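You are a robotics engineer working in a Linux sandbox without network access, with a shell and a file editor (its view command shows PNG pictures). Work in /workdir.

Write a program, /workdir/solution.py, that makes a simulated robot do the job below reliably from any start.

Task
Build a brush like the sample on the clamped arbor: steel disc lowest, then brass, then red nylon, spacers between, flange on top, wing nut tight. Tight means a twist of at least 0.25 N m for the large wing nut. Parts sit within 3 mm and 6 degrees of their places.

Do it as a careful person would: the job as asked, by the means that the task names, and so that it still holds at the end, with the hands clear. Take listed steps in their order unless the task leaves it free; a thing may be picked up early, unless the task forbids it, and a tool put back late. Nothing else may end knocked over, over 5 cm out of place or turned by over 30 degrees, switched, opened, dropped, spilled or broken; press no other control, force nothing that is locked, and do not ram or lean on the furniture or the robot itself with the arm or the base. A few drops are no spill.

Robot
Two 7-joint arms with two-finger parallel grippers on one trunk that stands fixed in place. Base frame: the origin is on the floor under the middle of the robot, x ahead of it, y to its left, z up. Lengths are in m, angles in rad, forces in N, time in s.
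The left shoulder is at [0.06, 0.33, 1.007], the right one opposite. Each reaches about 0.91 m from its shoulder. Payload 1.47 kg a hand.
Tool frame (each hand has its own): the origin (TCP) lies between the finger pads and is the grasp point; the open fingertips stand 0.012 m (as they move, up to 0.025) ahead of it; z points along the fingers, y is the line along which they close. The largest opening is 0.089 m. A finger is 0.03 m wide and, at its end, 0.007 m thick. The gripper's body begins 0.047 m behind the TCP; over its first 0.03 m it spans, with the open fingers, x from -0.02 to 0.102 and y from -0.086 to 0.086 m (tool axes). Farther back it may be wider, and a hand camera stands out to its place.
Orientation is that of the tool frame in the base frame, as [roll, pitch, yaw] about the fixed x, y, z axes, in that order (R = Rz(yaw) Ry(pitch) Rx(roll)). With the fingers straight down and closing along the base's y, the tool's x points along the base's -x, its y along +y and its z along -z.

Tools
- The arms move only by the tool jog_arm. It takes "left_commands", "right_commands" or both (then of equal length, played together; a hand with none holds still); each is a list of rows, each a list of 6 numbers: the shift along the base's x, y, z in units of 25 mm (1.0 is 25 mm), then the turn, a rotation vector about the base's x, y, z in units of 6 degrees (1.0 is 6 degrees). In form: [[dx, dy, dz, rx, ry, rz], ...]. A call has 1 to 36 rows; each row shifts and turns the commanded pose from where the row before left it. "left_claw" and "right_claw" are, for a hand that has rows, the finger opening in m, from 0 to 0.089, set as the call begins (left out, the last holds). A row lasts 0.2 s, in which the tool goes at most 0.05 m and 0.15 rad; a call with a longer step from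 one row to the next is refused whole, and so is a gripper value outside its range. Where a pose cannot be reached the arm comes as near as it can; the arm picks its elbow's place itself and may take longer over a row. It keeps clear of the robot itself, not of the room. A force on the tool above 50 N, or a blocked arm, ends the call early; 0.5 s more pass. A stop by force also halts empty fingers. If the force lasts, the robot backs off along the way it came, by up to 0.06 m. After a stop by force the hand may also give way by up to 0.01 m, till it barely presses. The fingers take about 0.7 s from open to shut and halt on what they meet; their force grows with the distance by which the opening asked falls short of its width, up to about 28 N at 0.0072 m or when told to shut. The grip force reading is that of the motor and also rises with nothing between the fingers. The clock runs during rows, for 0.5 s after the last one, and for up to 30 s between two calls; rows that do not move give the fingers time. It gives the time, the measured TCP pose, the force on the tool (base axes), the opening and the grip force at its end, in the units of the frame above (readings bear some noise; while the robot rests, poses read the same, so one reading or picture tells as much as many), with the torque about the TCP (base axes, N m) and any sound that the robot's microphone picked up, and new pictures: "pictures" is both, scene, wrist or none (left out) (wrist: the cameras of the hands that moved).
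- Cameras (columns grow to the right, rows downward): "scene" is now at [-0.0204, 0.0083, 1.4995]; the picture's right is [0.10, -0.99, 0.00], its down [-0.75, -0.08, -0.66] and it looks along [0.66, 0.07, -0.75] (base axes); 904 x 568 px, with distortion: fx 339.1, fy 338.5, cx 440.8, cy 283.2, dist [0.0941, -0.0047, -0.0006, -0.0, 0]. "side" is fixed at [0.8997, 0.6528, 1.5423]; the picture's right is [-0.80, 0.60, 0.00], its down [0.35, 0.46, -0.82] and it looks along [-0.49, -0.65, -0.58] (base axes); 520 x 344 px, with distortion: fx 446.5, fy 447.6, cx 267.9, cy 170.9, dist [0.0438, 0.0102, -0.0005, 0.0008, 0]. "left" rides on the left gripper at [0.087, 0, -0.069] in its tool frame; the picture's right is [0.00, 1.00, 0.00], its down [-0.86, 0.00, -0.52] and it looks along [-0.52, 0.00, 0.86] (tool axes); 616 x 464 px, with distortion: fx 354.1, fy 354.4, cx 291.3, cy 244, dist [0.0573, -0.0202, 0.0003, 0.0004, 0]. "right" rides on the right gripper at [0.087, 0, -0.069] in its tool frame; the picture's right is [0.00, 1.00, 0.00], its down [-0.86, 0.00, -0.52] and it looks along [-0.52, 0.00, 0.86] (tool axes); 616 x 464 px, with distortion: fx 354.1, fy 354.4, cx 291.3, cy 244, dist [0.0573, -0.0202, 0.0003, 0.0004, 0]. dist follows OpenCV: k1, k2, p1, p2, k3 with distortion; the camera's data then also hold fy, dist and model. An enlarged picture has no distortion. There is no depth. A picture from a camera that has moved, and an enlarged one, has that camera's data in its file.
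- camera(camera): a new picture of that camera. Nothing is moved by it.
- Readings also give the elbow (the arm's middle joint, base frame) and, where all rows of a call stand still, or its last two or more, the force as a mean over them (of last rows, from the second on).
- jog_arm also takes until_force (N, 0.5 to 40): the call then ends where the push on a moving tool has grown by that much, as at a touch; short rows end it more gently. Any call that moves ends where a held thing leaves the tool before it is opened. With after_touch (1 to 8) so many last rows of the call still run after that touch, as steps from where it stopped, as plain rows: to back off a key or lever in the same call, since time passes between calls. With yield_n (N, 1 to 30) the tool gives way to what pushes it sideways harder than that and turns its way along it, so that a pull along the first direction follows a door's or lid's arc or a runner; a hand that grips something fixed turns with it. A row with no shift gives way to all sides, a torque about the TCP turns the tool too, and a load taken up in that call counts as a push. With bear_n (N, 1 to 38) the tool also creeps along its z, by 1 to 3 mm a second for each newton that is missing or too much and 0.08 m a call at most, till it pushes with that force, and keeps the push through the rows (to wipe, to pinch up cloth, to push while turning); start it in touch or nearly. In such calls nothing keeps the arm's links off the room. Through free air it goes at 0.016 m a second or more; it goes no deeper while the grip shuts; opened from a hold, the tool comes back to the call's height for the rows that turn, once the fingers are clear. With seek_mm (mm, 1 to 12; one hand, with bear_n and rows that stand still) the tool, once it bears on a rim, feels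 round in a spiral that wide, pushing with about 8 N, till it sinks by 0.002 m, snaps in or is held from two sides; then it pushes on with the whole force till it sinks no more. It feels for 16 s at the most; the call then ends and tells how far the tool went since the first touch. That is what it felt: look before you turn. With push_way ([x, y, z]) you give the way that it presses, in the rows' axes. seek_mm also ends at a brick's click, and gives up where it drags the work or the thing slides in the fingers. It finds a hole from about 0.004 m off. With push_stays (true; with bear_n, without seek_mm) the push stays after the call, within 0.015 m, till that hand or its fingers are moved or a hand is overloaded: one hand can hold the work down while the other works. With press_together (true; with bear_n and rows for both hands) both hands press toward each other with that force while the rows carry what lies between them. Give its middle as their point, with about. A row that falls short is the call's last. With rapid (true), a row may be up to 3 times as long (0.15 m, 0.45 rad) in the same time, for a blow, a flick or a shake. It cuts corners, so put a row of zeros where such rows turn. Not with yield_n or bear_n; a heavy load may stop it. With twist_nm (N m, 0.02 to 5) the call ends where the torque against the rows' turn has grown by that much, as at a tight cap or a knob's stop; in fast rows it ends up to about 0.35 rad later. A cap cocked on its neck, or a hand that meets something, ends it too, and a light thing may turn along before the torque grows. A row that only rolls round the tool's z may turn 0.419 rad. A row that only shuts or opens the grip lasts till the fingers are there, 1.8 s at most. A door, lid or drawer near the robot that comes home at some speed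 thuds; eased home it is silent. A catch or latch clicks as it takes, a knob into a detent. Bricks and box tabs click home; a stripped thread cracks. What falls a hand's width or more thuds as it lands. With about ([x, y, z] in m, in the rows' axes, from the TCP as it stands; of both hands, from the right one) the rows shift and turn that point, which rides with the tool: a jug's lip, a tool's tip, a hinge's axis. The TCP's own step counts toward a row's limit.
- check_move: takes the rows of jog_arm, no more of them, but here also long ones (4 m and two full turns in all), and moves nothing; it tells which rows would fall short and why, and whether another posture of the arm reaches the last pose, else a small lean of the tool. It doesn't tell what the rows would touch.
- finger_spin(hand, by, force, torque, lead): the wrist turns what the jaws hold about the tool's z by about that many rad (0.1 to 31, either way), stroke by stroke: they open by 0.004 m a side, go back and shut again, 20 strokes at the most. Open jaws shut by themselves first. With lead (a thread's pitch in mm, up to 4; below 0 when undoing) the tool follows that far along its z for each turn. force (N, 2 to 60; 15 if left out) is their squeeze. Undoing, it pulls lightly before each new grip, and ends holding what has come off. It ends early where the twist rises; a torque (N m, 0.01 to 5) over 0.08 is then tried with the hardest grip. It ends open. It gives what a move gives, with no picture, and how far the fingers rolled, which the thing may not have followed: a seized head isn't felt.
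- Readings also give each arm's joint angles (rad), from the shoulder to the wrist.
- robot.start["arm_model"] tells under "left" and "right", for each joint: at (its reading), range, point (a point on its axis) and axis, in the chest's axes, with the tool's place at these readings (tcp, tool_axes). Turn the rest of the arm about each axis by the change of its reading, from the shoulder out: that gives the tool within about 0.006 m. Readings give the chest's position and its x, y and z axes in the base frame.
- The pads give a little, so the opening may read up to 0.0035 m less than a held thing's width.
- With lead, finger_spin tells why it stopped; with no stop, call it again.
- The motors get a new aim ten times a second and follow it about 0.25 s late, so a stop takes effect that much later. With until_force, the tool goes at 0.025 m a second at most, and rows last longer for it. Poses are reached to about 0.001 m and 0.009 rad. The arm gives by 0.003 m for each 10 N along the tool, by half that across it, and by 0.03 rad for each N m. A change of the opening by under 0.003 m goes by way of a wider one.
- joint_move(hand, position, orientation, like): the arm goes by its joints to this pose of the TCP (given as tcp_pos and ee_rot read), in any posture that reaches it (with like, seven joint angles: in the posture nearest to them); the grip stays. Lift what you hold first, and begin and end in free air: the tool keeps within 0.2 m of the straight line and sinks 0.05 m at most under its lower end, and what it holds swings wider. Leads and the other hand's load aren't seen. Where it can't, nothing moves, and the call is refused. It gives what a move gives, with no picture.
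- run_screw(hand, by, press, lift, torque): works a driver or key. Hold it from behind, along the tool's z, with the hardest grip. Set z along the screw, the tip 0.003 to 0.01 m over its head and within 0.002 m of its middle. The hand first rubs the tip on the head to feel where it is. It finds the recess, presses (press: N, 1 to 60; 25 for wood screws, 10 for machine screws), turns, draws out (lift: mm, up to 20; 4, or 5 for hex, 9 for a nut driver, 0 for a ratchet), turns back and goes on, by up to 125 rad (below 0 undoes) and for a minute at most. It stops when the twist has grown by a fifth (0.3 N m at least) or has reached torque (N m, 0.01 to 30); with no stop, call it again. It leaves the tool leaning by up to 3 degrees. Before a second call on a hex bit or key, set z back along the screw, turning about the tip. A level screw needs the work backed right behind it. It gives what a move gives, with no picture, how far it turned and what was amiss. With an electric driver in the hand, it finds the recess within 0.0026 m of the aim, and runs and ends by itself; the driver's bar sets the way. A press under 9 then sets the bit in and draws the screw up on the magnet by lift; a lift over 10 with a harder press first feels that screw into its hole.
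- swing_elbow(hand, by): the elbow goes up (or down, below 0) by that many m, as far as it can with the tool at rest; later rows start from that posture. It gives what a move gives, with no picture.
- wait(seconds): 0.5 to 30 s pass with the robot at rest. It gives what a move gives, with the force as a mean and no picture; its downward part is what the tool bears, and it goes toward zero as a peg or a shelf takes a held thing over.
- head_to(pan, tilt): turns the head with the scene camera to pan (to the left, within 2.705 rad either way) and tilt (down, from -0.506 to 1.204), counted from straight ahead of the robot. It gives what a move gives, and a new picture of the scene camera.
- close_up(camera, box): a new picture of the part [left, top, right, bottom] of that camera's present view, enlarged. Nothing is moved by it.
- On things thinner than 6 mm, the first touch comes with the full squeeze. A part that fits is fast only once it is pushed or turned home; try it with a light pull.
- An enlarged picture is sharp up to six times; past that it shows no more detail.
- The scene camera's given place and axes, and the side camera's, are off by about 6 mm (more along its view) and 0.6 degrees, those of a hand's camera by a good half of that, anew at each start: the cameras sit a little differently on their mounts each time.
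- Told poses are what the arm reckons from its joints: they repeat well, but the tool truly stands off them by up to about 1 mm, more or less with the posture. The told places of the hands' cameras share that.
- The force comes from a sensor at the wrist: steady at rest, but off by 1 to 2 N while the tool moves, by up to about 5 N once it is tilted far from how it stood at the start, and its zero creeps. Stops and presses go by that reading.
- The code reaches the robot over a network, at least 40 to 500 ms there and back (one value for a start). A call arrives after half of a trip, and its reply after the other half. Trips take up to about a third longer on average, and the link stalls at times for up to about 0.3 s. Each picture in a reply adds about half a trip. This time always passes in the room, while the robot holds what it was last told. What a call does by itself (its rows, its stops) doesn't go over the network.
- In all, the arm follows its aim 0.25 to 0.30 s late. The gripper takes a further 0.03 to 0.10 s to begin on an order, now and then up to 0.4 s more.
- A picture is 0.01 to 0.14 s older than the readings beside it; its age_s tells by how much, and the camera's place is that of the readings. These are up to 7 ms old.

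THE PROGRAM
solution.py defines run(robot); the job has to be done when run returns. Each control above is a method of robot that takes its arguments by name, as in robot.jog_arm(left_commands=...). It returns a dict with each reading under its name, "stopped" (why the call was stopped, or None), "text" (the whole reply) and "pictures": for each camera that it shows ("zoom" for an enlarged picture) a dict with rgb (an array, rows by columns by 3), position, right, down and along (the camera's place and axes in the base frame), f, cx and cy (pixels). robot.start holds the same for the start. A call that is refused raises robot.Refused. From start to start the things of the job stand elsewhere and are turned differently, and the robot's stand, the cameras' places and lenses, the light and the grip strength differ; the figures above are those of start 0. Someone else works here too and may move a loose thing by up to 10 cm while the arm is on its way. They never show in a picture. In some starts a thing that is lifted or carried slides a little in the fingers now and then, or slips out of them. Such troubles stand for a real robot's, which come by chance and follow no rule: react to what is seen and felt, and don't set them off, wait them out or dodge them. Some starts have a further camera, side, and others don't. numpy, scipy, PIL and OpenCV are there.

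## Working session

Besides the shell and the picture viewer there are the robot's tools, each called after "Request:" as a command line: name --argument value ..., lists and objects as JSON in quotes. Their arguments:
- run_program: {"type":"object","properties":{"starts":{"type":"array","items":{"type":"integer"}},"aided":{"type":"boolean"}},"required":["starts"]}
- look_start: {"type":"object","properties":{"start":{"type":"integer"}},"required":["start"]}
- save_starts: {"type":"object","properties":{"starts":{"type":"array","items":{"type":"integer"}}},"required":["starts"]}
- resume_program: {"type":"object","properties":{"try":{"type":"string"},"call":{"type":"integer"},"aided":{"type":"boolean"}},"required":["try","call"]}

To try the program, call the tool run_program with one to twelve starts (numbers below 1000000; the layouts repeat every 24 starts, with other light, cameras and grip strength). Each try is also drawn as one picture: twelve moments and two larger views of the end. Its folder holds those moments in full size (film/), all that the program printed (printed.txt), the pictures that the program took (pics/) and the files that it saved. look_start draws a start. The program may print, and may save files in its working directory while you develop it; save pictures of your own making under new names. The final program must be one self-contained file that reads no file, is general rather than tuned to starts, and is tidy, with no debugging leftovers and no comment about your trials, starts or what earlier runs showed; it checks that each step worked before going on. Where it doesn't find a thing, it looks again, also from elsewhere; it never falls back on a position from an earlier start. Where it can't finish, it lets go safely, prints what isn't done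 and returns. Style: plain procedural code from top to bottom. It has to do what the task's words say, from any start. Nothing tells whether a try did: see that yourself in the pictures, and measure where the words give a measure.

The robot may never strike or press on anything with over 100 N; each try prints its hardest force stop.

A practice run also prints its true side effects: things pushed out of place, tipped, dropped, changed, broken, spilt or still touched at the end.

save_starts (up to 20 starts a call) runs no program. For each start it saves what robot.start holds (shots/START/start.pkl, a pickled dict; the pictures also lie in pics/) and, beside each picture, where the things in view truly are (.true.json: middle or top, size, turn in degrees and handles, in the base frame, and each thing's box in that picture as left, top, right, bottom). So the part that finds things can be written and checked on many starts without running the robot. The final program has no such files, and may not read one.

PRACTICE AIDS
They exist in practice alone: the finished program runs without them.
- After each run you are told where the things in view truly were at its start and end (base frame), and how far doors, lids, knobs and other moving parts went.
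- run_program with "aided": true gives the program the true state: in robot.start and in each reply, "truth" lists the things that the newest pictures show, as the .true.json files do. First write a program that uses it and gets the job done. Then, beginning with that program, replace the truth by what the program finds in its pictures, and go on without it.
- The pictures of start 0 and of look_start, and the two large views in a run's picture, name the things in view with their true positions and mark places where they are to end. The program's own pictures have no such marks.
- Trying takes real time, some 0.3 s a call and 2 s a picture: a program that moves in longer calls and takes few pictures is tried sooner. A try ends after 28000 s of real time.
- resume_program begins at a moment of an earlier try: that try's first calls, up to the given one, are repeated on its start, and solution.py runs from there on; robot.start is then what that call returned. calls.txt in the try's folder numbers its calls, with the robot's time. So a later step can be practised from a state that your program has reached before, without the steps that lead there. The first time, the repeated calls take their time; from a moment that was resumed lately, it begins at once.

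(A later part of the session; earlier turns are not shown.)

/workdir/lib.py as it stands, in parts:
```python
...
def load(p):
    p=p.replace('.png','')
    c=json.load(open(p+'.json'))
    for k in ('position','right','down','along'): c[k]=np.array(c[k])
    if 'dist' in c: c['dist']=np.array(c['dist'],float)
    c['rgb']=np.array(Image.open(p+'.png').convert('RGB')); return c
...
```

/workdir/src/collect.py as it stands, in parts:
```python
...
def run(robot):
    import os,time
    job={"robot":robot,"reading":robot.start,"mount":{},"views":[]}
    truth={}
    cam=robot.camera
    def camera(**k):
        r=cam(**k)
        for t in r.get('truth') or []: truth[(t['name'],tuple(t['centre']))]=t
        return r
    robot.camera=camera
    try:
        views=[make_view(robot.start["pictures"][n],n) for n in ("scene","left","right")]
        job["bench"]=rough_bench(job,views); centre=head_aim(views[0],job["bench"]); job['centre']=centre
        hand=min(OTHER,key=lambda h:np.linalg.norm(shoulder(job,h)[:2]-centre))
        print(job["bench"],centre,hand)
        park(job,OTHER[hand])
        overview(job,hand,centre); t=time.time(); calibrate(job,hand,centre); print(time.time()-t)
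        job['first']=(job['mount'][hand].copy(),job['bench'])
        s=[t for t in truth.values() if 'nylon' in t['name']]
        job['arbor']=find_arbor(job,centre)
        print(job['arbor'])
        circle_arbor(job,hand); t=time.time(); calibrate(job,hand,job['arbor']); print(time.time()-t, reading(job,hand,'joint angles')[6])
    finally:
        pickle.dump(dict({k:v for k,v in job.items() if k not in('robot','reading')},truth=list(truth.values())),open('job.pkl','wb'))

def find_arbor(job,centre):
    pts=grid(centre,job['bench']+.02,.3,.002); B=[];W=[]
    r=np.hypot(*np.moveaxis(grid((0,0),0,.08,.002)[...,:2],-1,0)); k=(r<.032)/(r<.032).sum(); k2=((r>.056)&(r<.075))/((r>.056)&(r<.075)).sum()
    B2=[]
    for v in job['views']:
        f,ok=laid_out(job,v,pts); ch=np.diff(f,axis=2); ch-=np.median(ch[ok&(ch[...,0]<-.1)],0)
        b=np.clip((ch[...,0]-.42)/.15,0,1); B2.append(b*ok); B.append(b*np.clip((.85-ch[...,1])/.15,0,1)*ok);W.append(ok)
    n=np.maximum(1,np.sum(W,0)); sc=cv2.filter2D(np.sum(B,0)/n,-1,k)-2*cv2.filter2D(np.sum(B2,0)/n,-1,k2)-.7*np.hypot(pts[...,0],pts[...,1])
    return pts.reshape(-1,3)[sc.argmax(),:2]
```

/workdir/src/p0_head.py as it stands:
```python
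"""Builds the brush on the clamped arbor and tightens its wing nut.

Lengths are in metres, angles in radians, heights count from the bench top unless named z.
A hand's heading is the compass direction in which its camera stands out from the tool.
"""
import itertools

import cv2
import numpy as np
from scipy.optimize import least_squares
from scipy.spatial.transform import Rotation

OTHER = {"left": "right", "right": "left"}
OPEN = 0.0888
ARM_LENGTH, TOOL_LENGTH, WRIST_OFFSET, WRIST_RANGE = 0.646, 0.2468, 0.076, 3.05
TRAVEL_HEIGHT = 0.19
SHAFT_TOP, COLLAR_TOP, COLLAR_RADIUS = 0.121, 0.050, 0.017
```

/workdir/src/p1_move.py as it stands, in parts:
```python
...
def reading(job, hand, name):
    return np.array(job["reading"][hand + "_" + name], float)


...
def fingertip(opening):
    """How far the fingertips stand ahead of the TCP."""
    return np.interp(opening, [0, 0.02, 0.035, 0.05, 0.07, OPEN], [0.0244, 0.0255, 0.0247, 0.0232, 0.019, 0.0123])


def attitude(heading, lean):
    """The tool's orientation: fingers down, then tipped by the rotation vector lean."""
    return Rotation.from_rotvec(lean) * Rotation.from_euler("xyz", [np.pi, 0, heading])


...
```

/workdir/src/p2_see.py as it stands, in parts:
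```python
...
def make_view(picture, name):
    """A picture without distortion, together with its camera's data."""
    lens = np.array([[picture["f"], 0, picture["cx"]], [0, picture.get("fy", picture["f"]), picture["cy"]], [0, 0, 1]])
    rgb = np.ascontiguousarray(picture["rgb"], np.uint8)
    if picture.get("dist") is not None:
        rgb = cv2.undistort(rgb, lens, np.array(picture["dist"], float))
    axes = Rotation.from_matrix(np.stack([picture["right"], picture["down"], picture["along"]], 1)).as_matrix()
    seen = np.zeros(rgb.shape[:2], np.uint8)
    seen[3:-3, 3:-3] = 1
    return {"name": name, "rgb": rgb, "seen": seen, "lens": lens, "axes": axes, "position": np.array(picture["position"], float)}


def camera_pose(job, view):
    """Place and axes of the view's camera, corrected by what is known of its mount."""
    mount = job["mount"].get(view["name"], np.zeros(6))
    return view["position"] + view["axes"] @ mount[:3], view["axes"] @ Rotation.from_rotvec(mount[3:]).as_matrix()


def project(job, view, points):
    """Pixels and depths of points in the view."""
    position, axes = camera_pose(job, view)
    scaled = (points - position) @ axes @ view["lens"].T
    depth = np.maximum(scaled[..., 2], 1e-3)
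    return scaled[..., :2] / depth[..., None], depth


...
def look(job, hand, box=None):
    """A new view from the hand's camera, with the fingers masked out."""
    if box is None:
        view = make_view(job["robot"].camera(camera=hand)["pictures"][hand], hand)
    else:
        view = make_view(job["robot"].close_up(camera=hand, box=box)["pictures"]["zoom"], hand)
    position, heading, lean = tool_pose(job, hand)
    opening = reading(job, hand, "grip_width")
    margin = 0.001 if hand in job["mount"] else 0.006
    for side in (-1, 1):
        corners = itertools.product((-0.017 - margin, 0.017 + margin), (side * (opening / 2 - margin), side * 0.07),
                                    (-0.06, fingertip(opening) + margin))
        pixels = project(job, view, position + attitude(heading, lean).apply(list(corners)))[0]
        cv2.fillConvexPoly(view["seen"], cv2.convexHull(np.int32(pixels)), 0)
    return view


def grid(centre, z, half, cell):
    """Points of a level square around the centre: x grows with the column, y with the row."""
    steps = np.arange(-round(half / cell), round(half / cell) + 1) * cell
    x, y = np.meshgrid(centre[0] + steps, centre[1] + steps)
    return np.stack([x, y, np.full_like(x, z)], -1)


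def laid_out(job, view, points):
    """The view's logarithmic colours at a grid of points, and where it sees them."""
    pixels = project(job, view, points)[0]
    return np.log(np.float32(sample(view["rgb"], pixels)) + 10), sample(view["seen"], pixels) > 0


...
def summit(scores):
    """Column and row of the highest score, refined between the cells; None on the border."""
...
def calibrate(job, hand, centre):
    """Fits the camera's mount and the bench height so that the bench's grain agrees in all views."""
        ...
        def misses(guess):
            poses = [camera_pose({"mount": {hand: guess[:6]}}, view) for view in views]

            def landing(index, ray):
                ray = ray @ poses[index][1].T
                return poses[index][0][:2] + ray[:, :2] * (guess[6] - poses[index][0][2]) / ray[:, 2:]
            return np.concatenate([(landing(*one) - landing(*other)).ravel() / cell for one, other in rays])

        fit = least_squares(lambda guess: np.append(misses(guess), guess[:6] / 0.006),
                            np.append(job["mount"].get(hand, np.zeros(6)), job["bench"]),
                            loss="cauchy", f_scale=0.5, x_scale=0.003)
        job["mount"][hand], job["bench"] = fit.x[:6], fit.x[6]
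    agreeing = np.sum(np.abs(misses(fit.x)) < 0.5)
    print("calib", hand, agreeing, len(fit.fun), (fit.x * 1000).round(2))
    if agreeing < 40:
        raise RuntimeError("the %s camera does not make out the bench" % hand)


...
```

Request:
run_program --starts '[0,10,18]' --aided true

```text
start 0: the program ran to its end; ended at 38 s after 20 calls; force stops 0; side effects: none; picture: runs/017_start0/film.png
truly, at the start (base frame, m): steel brush disc middle [0.479, -0.029, 0.855], turned -123.0 degrees; arbor spacer middle [0.475, -0.191, 0.854], turned -98.0 degrees; brass brush disc middle [0.593, 0.186, 0.855], turned -115.0 degrees; arbor spacer middle [0.469, 0.062, 0.854], turned -167.0 degrees; nylon brush disc middle [0.626, 0.055, 0.855], turned -12.0 degrees; clamping flange middle [0.578, -0.128, 0.854], turned -118.0 degrees; large wing nut middle [0.447, -0.138, 0.861], turned -74.0 degrees; mounted brush sample middle [0.558, -0.319, 0.915], turned -76.0 degrees
truly, at the end (base frame, m): steel brush disc middle [0.479, -0.029, 0.855], turned -123.0 degrees; arbor spacer middle [0.475, -0.191, 0.854], turned -98.0 degrees; brass brush disc middle [0.593, 0.186, 0.855], turned -115.0 degrees; arbor spacer middle [0.469, 0.062, 0.854], turned -167.0 degrees; nylon brush disc middle [0.626, 0.055, 0.855], turned -12.0 degrees; clamping flange middle [0.578, -0.128, 0.854], turned -118.0 degrees; large wing nut middle [0.447, -0.138, 0.861], turned -74.0 degrees; mounted brush sample middle [0.558, -0.319, 0.915], turned -76.0 degrees
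truly, parts that move: wire wheel switch turns from 0 (shut) to 35 (open) degrees: -0 at the start, -0 to -0 on the way, -0 at the end; wire wheel turns from 0 (shut) to 360 (open) degrees: 0 at the start, 0 to 0 on the way, 0 at the end
0.8300000000000001 [0.56496179 0.06766094] left
calib left 372 462 [-7.510e+00 -4.000e-01 -4.000e-02  3.750e+00  7.240e+00 -3.780e+00
  8.406e+02]
0.4593641757965088
[ 0.26496179 -0.00033906]
calib left 345 488 [-6.5000e-01  2.5300e+00 -6.1200e+00  4.1700e+00  7.2500e+00  2.2700e+00
  8.4978e+02]
1.9829373359680176 2.309

start 10: the program crashed; ended at 47 s after 20 calls; force stops 0; side effects: none; picture: runs/017_start10/film.png
truly, at the start (base frame, m): steel brush disc middle [0.35, 0.42, 0.855], turned -51.0 degrees; arbor spacer middle [0.522, 0.35, 0.854], turned -46.0 degrees; brass brush disc middle [0.298, 0.606, 0.855], turned 50.0 degrees; arbor spacer middle [0.382, 0.586, 0.854], turned -124.0 degrees; nylon brush disc middle [0.482, 0.529, 0.855], turned -45.0 degrees; clamping flange middle [0.454, 0.367, 0.854], turned -30.0 degrees; large wing nut middle [0.434, 0.277, 0.861], turned 72.0 degrees; steel bar middle [0.396, 0.651, 0.856], turned -45.0 degrees; mounted brush sample middle [0.579, 0.308, 0.915], turned -45.0 degrees; steel bar middle [0.431, 0.686, 0.856], turned -42.0 degrees; safety goggles middle [0.636, 0.467, 0.887], turned -45.0 degrees; wire wheel middle [0.635, 0.708, 0.98], turned to 0.0 degrees (shut 0.0, open 360.0); wire wheel switch middle [0.64, 0.586, 0.885], turned to -0.0 degrees (shut 0.0, open 35.0)
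truly, at the end (base frame, m): steel brush disc middle [0.35, 0.42, 0.855], turned -51.0 degrees; arbor spacer middle [0.522, 0.35, 0.854], turned -46.0 degrees; brass brush disc middle [0.298, 0.606, 0.855], turned 50.0 degrees; arbor spacer middle [0.382, 0.586, 0.854], turned -124.0 degrees; nylon brush disc middle [0.482, 0.529, 0.855], turned -45.0 degrees; clamping flange middle [0.454, 0.367, 0.854], turned -30.0 degrees; large wing nut middle [0.434, 0.277, 0.861], turned 72.0 degrees
truly, parts that move: wire wheel turns from 0 (shut) to 360 (open) degrees: 0 at the start, 0 to 0 on the way, 0 at the end; wire wheel switch turns from 0 (shut) to 35 (open) degrees: -0 at the start, -0 to -0 on the way, -0 at the end
0.8500000000000001 [0.40818249 0.4966108 ] left
calib left 262 410 [-2.0000e-01  1.1210e+01 -5.6000e-01  6.9100e+00 -1.7000e+00 -4.7000e-01
  8.6073e+02]
0.5837547779083252
[0.10818249 0.1966108 ]
calib left 0 6 [  -0.     -0.     -0.     -0.      0.      0.   1039.66]
Traceback (most recent call last):
  File "solution.py", line 328, in run
    circle_arbor(job,hand); t=time.time(); calibrate(job,hand,job['arbor']); print(time.time()-t, reading(job,hand,'joint angles')[6])
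                                           ~~~~~~~~~^^^^^^^^^^^^^^^^^^^^^^^
  File "solution.py", line 278, in calibrate
    raise RuntimeError("the %s camera does not make out the bench" % hand)
RuntimeError: the left camera does not make out the bench

start 18: the program ran to its end; ended at 41 s after 20 calls; force stops 0; side effects: none; picture: runs/017_start18/film.png
truly, at the start (base frame, m): steel brush disc middle [0.614, 0.165, 0.855], turned -120.0 degrees; arbor spacer middle [0.564, -0.031, 0.854], turned -86.0 degrees; brass brush disc middle [0.691, 0.314, 0.855], turned -103.0 degrees; arbor spacer middle [0.584, 0.318, 0.854], turned -15.0 degrees; nylon brush disc middle [0.702, 0.194, 0.855], turned 75.0 degrees; clamping flange middle [0.685, -0.039, 0.854], turned -73.0 degrees; large wing nut middle [0.626, 0.049, 0.861], turned -96.0 degrees
truly, at the end (base frame, m): steel brush disc middle [0.614, 0.165, 0.855], turned -120.0 degrees; arbor spacer middle [0.564, -0.031, 0.854], turned -86.0 degrees; brass brush disc middle [0.691, 0.314, 0.855], turned -103.0 degrees; arbor spacer middle [0.584, 0.318, 0.854], turned -15.0 degrees; nylon brush disc middle [0.702, 0.194, 0.855], turned 75.0 degrees; clamping flange middle [0.685, -0.039, 0.854], turned -73.0 degrees; large wing nut middle [0.626, 0.049, 0.861], turned -96.0 degrees; mounted brush sample middle [0.695, -0.176, 0.915], turned -100.0 degrees; safety goggles middle [0.83, -0.02, 0.887], turned -90.0 degrees
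truly, parts that move: wire wheel switch turns from 0 (shut) to 35 (open) degrees: -0 at the start, -0 to -0 on the way, -0 at the end; wire wheel turns from 0 (shut) to 360 (open) degrees: 0 at the start, 0 to 0 on the way, 0 at the end
0.8400000000000001 [0.72649325 0.14226469] left
calib left 310 402 [ 3.0380e+01  1.1670e+01 -8.0000e-02 -4.2000e-01 -1.9200e+00  4.6920e+01
  8.6518e+02]
0.5920400619506836
[4.26493251e-01 2.64686948e-04]
calib left 710 832 [-3.4500e+00  1.9000e+00  4.0000e+00  6.0000e-01 -9.1000e-01  4.2100e+00
  8.5013e+02]
1.5321135520935059 2.405
```

```bash
cd /workdir && cat > jv.py <<'EOF'
import pickle,sys,cv2,numpy as np
ims=[]
for f in sys.argv[3:]:
    j=pickle.load(open(f,'rb'))
    for v in eval("j['views']"+sys.argv[2]):
        ims.append(cv2.resize((v['rgb']*(0.5+0.5*v['seen'][...,None])+(1-v['seen'][...,None])*np.array([0,40,0])).astype(np.uint8),(616,464)))
n=int(sys.argv[1])
while len(ims)%n: ims.append(ims[0]*0)
cv2.imwrite('/workdir/pics/a.png',np.vstack([np.hstack(ims[k:k+n]) for k in range(0,len(ims),n)])[...,::-1])
EOF
python3 jv.py 3 '[:3]' runs/017_start{0,10,18}/job.pkl
```

```text
(no output)
```

View /workdir/pics/a.png

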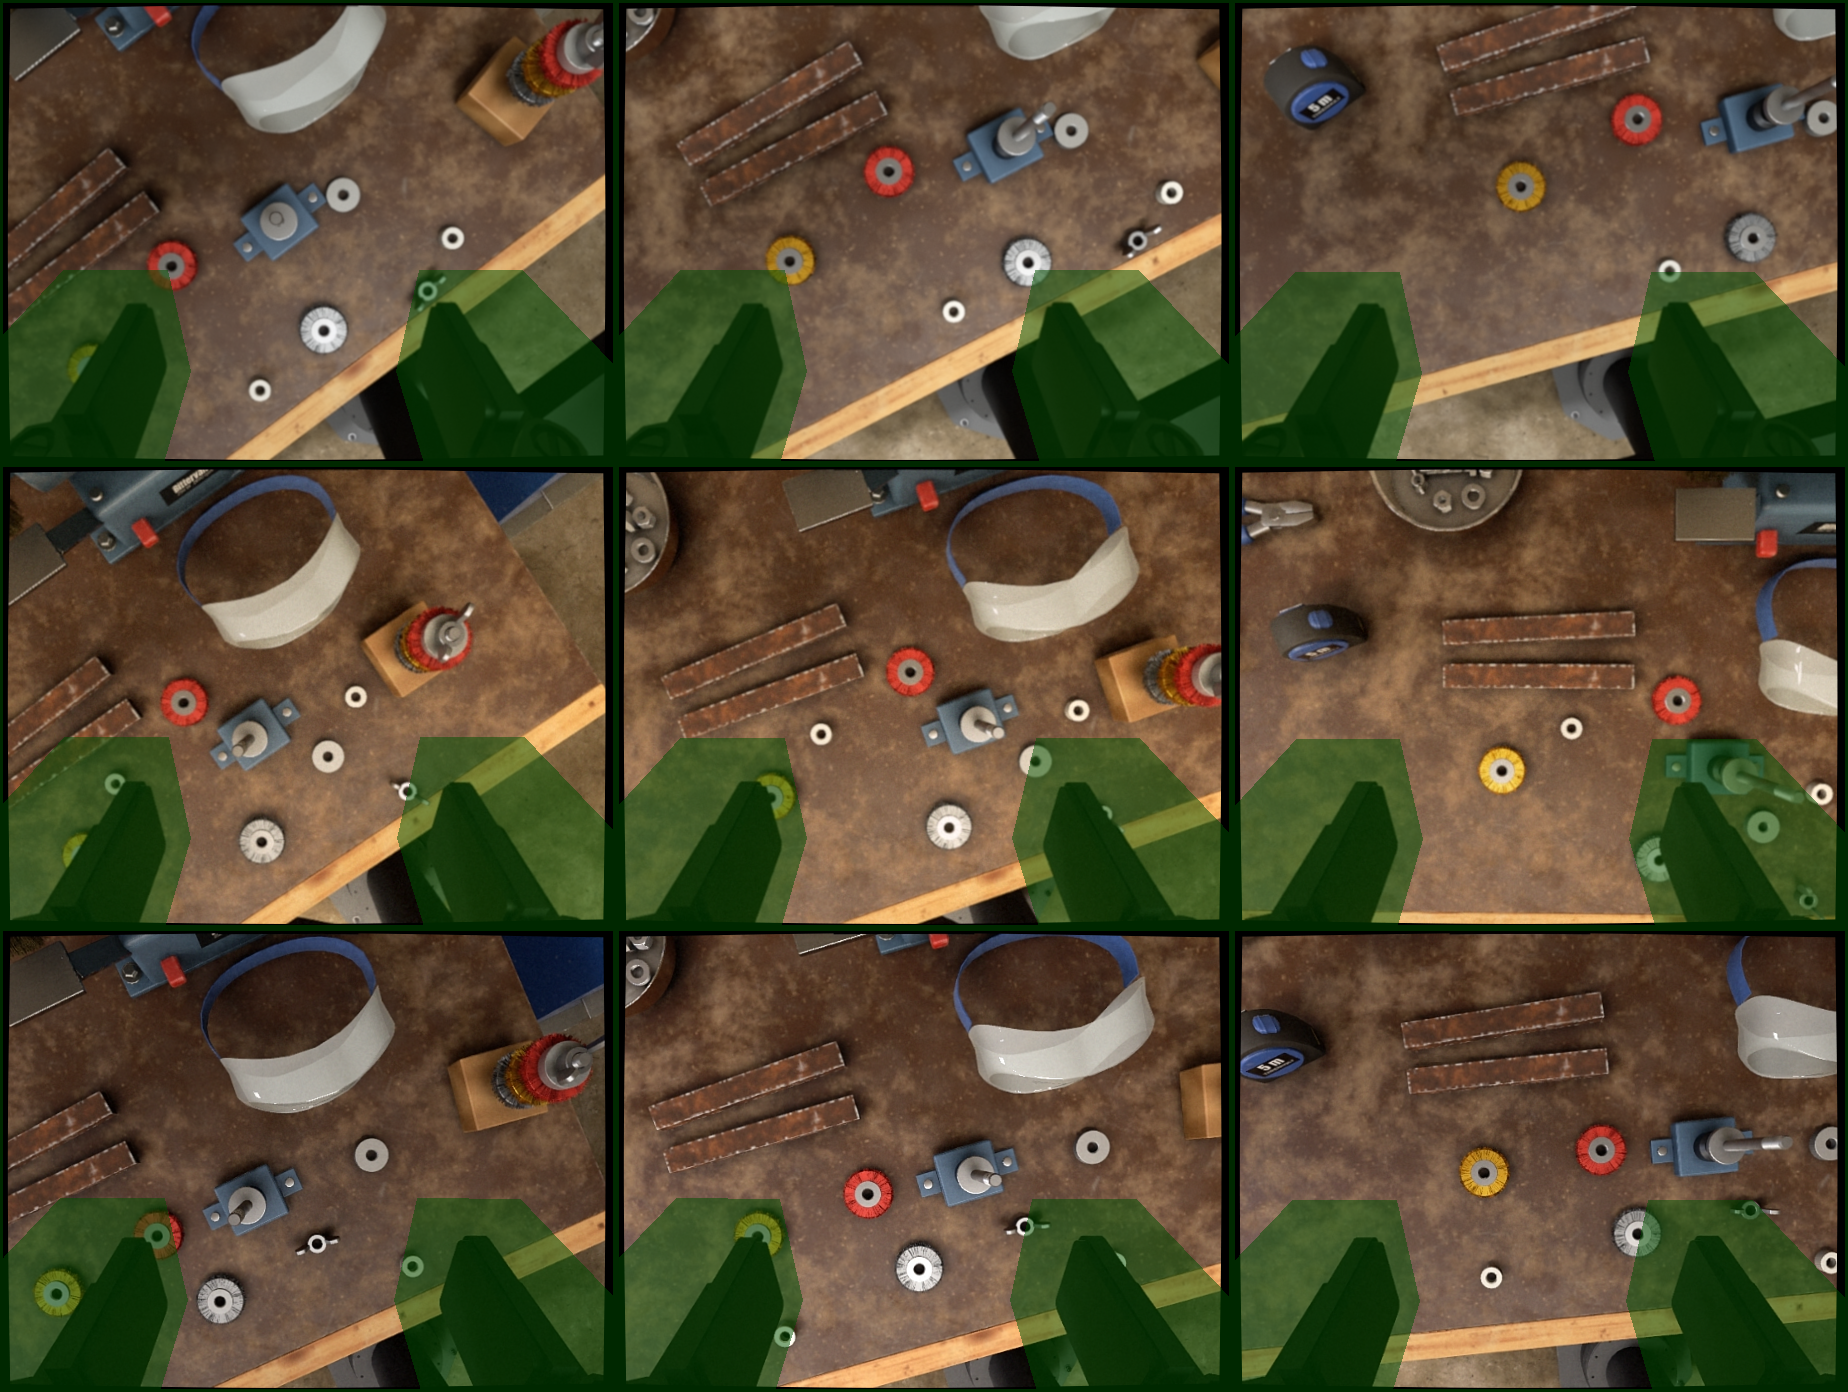

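```bash
cd /workdir/src && python3 - <<'EOF'
s=open('p2_see.py').read()
s=s.replace('''    if picture.get("dist") is not None:
        rgb = cv2.undistort(rgb, lens, np.array(picture["dist"], float))
    axes = Rotation.from_matrix(np.stack([picture["right"], picture["down"], picture["along"]], 1)).as_matrix()
    seen = np.zeros(rgb.shape[:2], np.uint8)
    seen[3:-3, 3:-3] = 1
''','''    seen = np.pad(np.ones(np.subtract(rgb.shape[:2], 6), np.uint8), 3)
    if picture.get("dist") is not None:
        rgb, seen = (cv2.undistort(image, lens, np.array(picture["dist"], float)) for image in (rgb, seen))
    axes = Rotation.from_matrix(np.stack([picture["right"], picture["down"], picture["along"]], 1)).as_matrix()
''')
a=s.index('    margin = 0.001 if hand in'); b=s.index('    return view\n')
s=s[:a]+'''    inner, tip = opening / 2, fingertip(opening)
    for side in (-1, 1):
        finger = (-0.018, 0.018), (side * (inner - 0.003), side * (inner + 0.013)), (tip - 0.05, tip + 0.003)
        linkage = (-0.012, 0.012), (side * inner, side * 0.09), (-0.06, tip - 0.045)
        for block in (finger, linkage):
            corners = position + attitude(heading, lean).apply(list(itertools.product(*block)))
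            cv2.fillConvexPoly(view["seen"], cv2.convexHull(np.int32(project(job, view, corners)[0])), 0)
'''+s[b:]
a=s.index('        fit = least_squares'); b=s.index('        job["mount"][hand], job["bench"] = fit')
s=s[:a]+'''        def costs(guess):
            softened = np.arcsinh(misses(guess) / 0.3) * 0.6
            return np.append(softened * np.sqrt(10 * len(views) / max(len(softened), 1)), guess[:6] / 0.005)

        fit = least_squares(costs, np.append(job["mount"].get(hand, np.zeros(6)), job["bench"]), x_scale=0.003)
'''+s[b:]
open('p2_see.py','w').write(s)
EOF
cat > p3_find.py <<'EOF'


# ---------------------------------------------------------------- finding things

def ring_kernel(inner, outer, cell):
    """Weights that average over a ring, and the bearing of each weight."""
    x, y = np.moveaxis(grid((0, 0), 0, outer + cell, cell)[..., :2], -1, 0)
    radius = np.hypot(x, y)
    weights = np.clip(np.minimum(radius - inner, outer - radius) / cell + 0.5, 0, 1)
    return np.float32(weights / weights.sum()), np.float32(np.arctan2(y, x))


def ring_mean(image, inner, outer, cell):
    return cv2.filter2D(np.float32(image), -1, ring_kernel(inner, outer, cell)[0], borderType=cv2.BORDER_CONSTANT)


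def edge_field(colours, seen, cell):
    """Edges as complex numbers: twice the bearing across the edge, and a strength up to one."""
    smooth = cv2.GaussianBlur(colours, (0, 0), 0.0006 / cell)
    slope = (np.gradient(smooth, axis=1) + 1j * np.gradient(smooth, axis=0)) * 0.001 / cell
    return (slope ** 2).sum(2) / ((np.abs(slope) ** 2).sum(2) + 0.02) * cv2.erode(np.uint8(seen), np.ones((5, 5)))


def circle_score(edges, radius, cell):
    """How much of a circle of that radius the edges draw around each cell."""
    weights, angle = ring_kernel(radius - 0.0007, radius + 0.0007, cell)
    return (cv2.filter2D(np.float32(edges.real), -1, weights * np.cos(2 * angle), borderType=cv2.BORDER_CONSTANT)
            + cv2.filter2D(np.float32(edges.imag), -1, weights * np.sin(2 * angle), borderType=cv2.BORDER_CONSTANT))


def bench_tint(job, view):
    """The bench's usual colour in the view, as a measure of its light."""
    colours = np.log(np.float32(view["rgb"][::4, ::4][view["seen"][::4, ::4] > 0]) + 10)
    return np.median(colours[colours[:, 0] > colours[:, 1] + 0.1], 0)


def merged(job, views, points, cell):
    """Edges and colours (set against the bench's) of a level grid, averaged over the views that see it."""
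    edges, colours, count = 0, 0, 0
    for view in views:
        layer, seen = laid_out(job, view, points)
        edges = edges + edge_field(layer, seen, cell)
        colours = colours + (layer - view["tint"]) * seen[..., None]
        count = count + seen
    return edges / np.maximum(count, 1), colours / np.maximum(count, 1)[..., None], count
EOF
cat > ../t1.py <<'EOF'
import pickle,sys,time
exec(''.join(open(f'src/{n}.py').read() for n in('p0_head','p1_move','p2_see','p3_find')))
np.set_printoptions(precision=4,suppress=True,linewidth=200)
rows=[]
for s in (0,10,18):
    job=pickle.load(open(f'runs/017_start{s}/job.pkl','rb'))
    job['views']=job['views'][:3]; job['mount']={}; job['bench']=.83
    for v in job['views']: v['tint']=bench_tint(job,v); v['seen'][:]=0; v['seen'][8:300,10:-10]=1;v['seen'][8:-10,190:410]=1
    calibrate(job,'left',job['centre'])
    cell=.001
    e,c,n=merged(job,job['views'],grid(job['centre'],job['bench']+.05,.25,cell),cell)
    sc=circle_score(e,.017,cell)
    e2,c2,n=merged(job,job['views'],grid(job['centre'],job['bench']+.02,.25,cell),cell)
    ch=np.diff(c2,axis=2)
    b=np.clip((ch[...,0]-.3)/.2,0,1)
    bs=ring_mean(b,.018,.03,cell)-ring_mean(b,.056,.075,cell)
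    g=lambda a:np.repeat(np.uint8(np.clip(a,0,1)*255)[...,None],3,2)
    rows.append(np.hstack([g(sc),np.uint8(np.clip(np.exp(c2)*[100,75,60],0,255)),g(b),g(bs)]))
    t=np.maximum(sc,0)*np.maximum(bs,0); p=grid(job['centre'],0,.25,cell).reshape(-1,3)[t.argmax()]; m=t.max(); y,x=np.unravel_index(t.argmax(),t.shape); cv2.circle(t,(int(x),int(y)),20,0,-1); print(p,m,t.max())
cv2.imwrite('pics/a.png',np.vstack(rows)[...,::-1])
EOF
cd .. && python3 t1.py
```

```text
calib left 382 506 [ -2.74   0.04   0.03   3.41   5.39   0.6  841.93]
[ 0.597  -0.0563  0.    ] 0.3087949 0.032108705
calib left 272 440 [ -0.48   1.64  -0.03   3.35  -1.7   -0.17 852.73]
[0.4592 0.4486 0.    ] 0.21203016 0.012055709
calib left 366 488 [ -4.01   2.82  -0.13  -0.54  -0.05   4.48 855.6 ]
[0.6935 0.0913 0.    ] 0.29885703 0.054377772
```

View /workdir/pics/a.png

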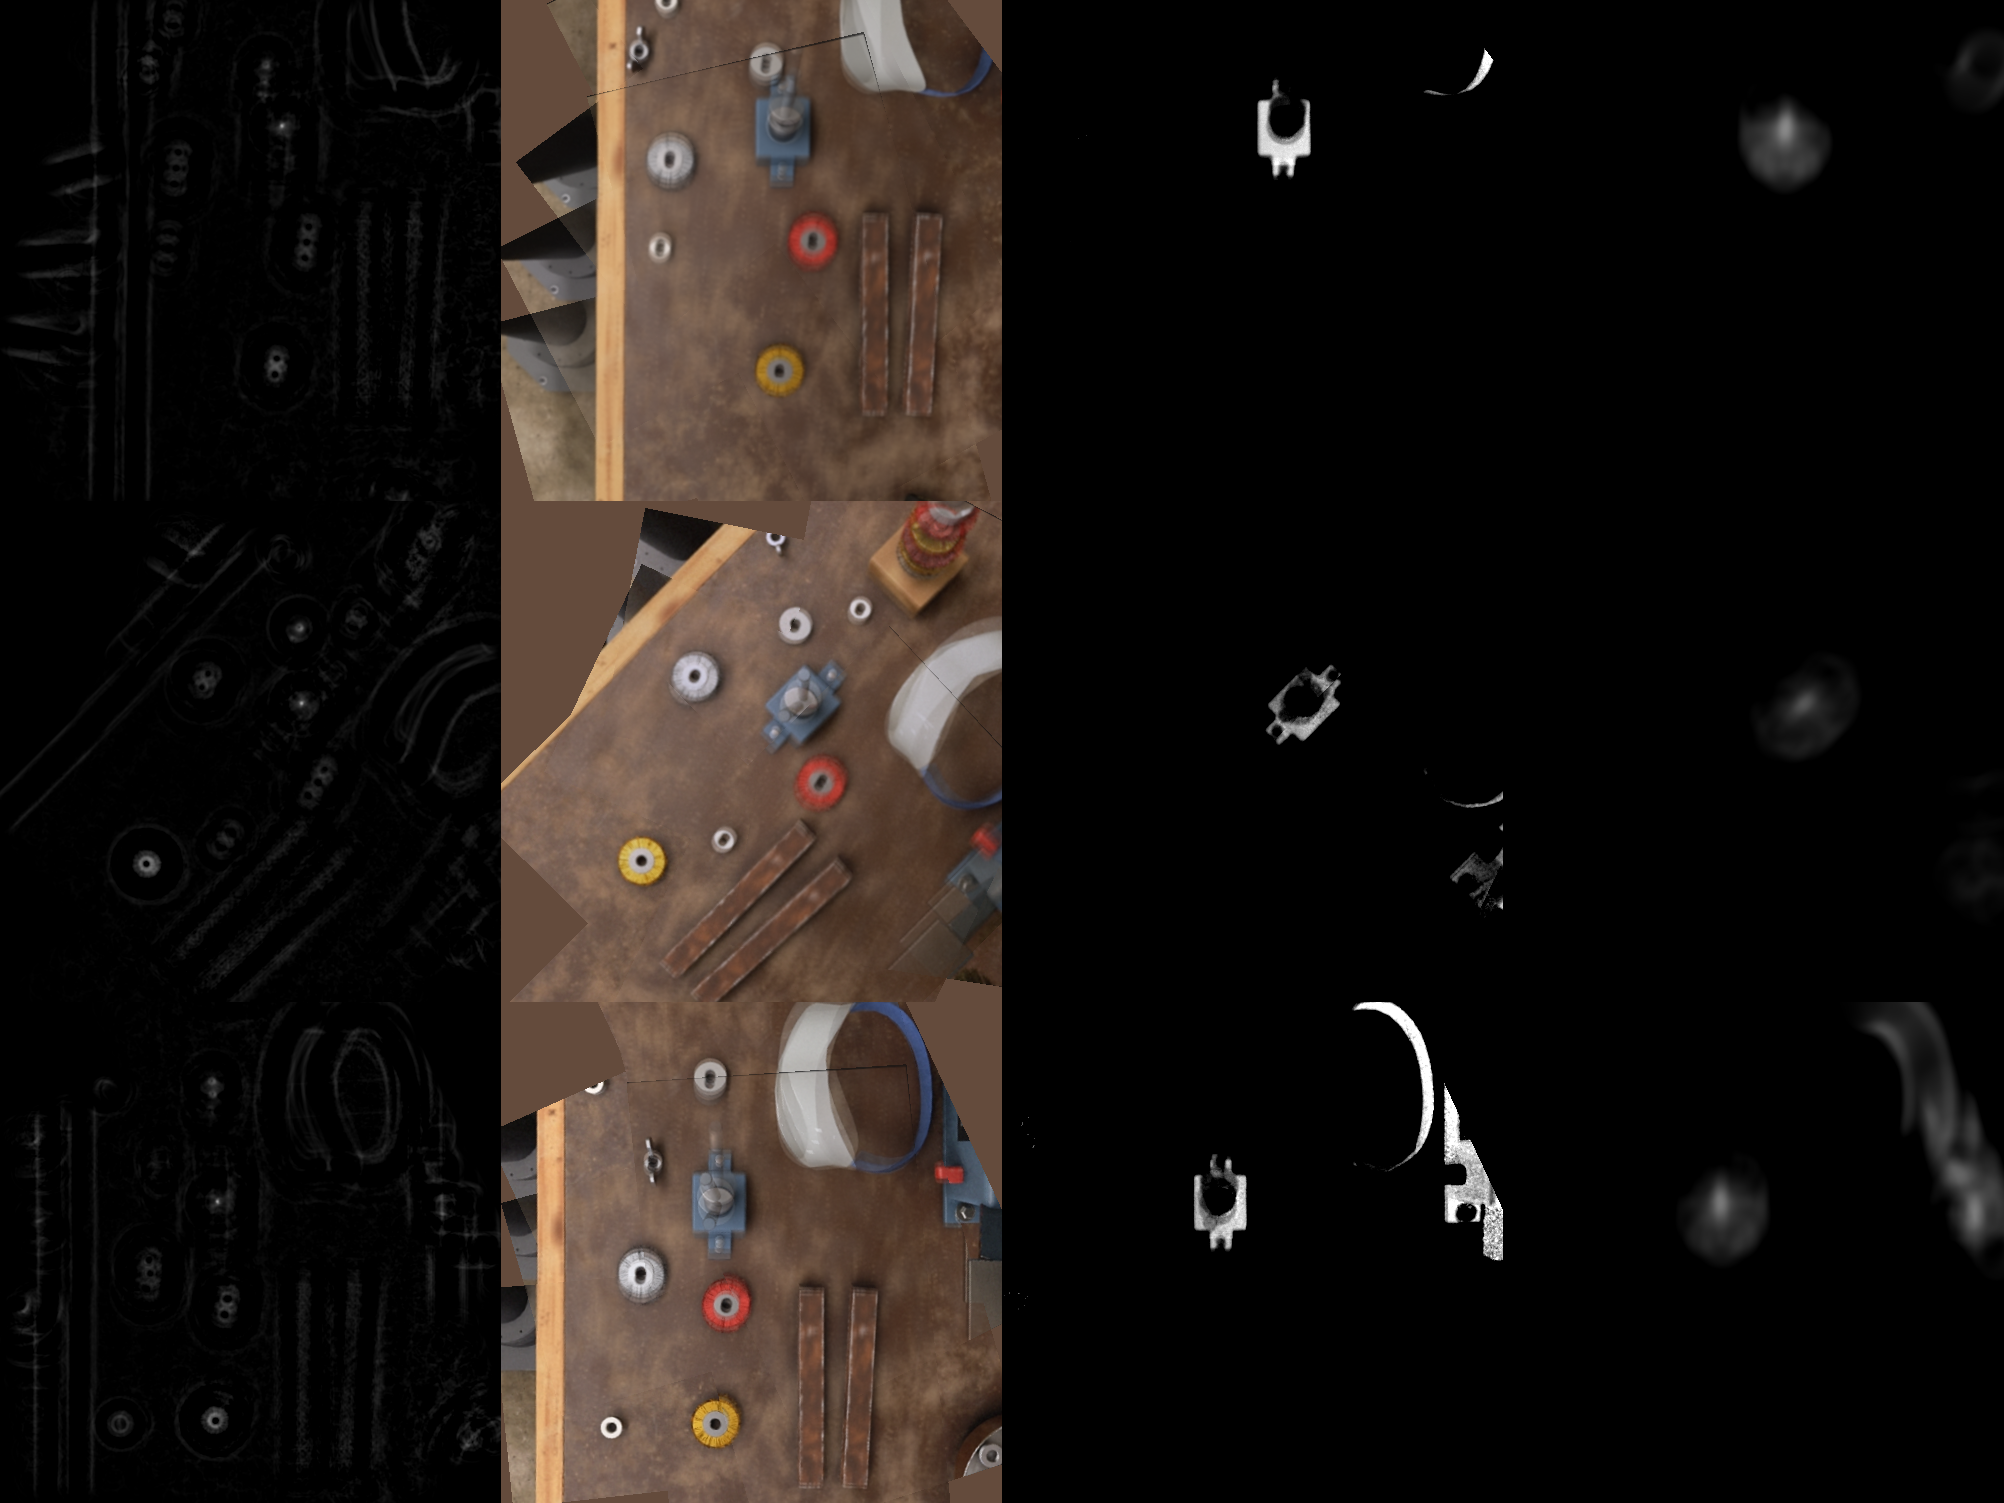

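```bash
cd /workdir/src && python3 - <<'EOF'
s=open('p3_find.py').read()
a=s.index('def bench_tint'); b=s.index('def merged')
s=s[:a]+s[b:]
s+='''

def find_arbor(job, centre, half):
    """The arbor's axis: a round collar above a small blue base. None if no view shows it."""
    cell = 0.001
    points = grid(centre, job["bench"] + COLLAR_TOP, half, cell)
    collar = circle_score(merged(job, job["views"], points, cell)[0], COLLAR_RADIUS, cell)
    colours = merged(job, job["views"], points - [0, 0, 0.03], cell)[1]
    blue = np.clip((colours[..., 1] - colours[..., 0] - 0.22) / 0.2, 0, 1)
    base = ring_mean(blue, 0.018, 0.030, cell) - 1.5 * ring_mean(blue, 0.056, 0.075, cell)
    scores = np.maximum(collar, 0) * np.maximum(base, 0)
    print("arbor", scores.max())
    top = summit(scores) if scores.max() > 0.08 else None
    return None if top is None else points[0, 0, :2] + top * cell
'''
open('p3_find.py','w').write(s)
s=open('p2_see.py').read()
s=s.replace('''    return view


def grid''','''    colours = np.log(np.float32(view["rgb"][view["seen"] > 0][::7]) + 10)
    view["tint"] = np.median(colours[colours[:, 0] >= min(0.1, np.max(colours[:, 0] - colours[:, 1])) + colours[:, 1] - 1e-6], 0)
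    return view


def grid''')
open('p2_see.py','w').write(s)
s=open('collect.py').read()
s=s[:s.index('def find_arbor')]
s=s.replace("find_arbor(job,centre)","find_arbor(job,centre,.35)").replace('print(job["bench"],centre,hand)','').replace("; print(time.time()-t)","").replace("; print(time.time()-t, reading(job,hand,'joint angles')[6])","").replace("print(job['arbor'])","")
s=s.replace("    try:\n","    job['start']=robot.start\n    for t in robot.start.get('truth') or []: truth[(t['name'],tuple(t['centre']))]=t\n    try:\n")
s=s.replace("import pickle\n","import pickle\nimport builtins\ndef print(*a): builtins.print(*a,file=open('log.txt','a'))\n")
open('collect.py','w').write(s)
EOF
cd .. && cat src/p0_head.py src/p1_move.py src/p2_see.py src/p3_find.py src/collect.py > solution.py && python3 -c "import solution"
```

```text
(no output)
```

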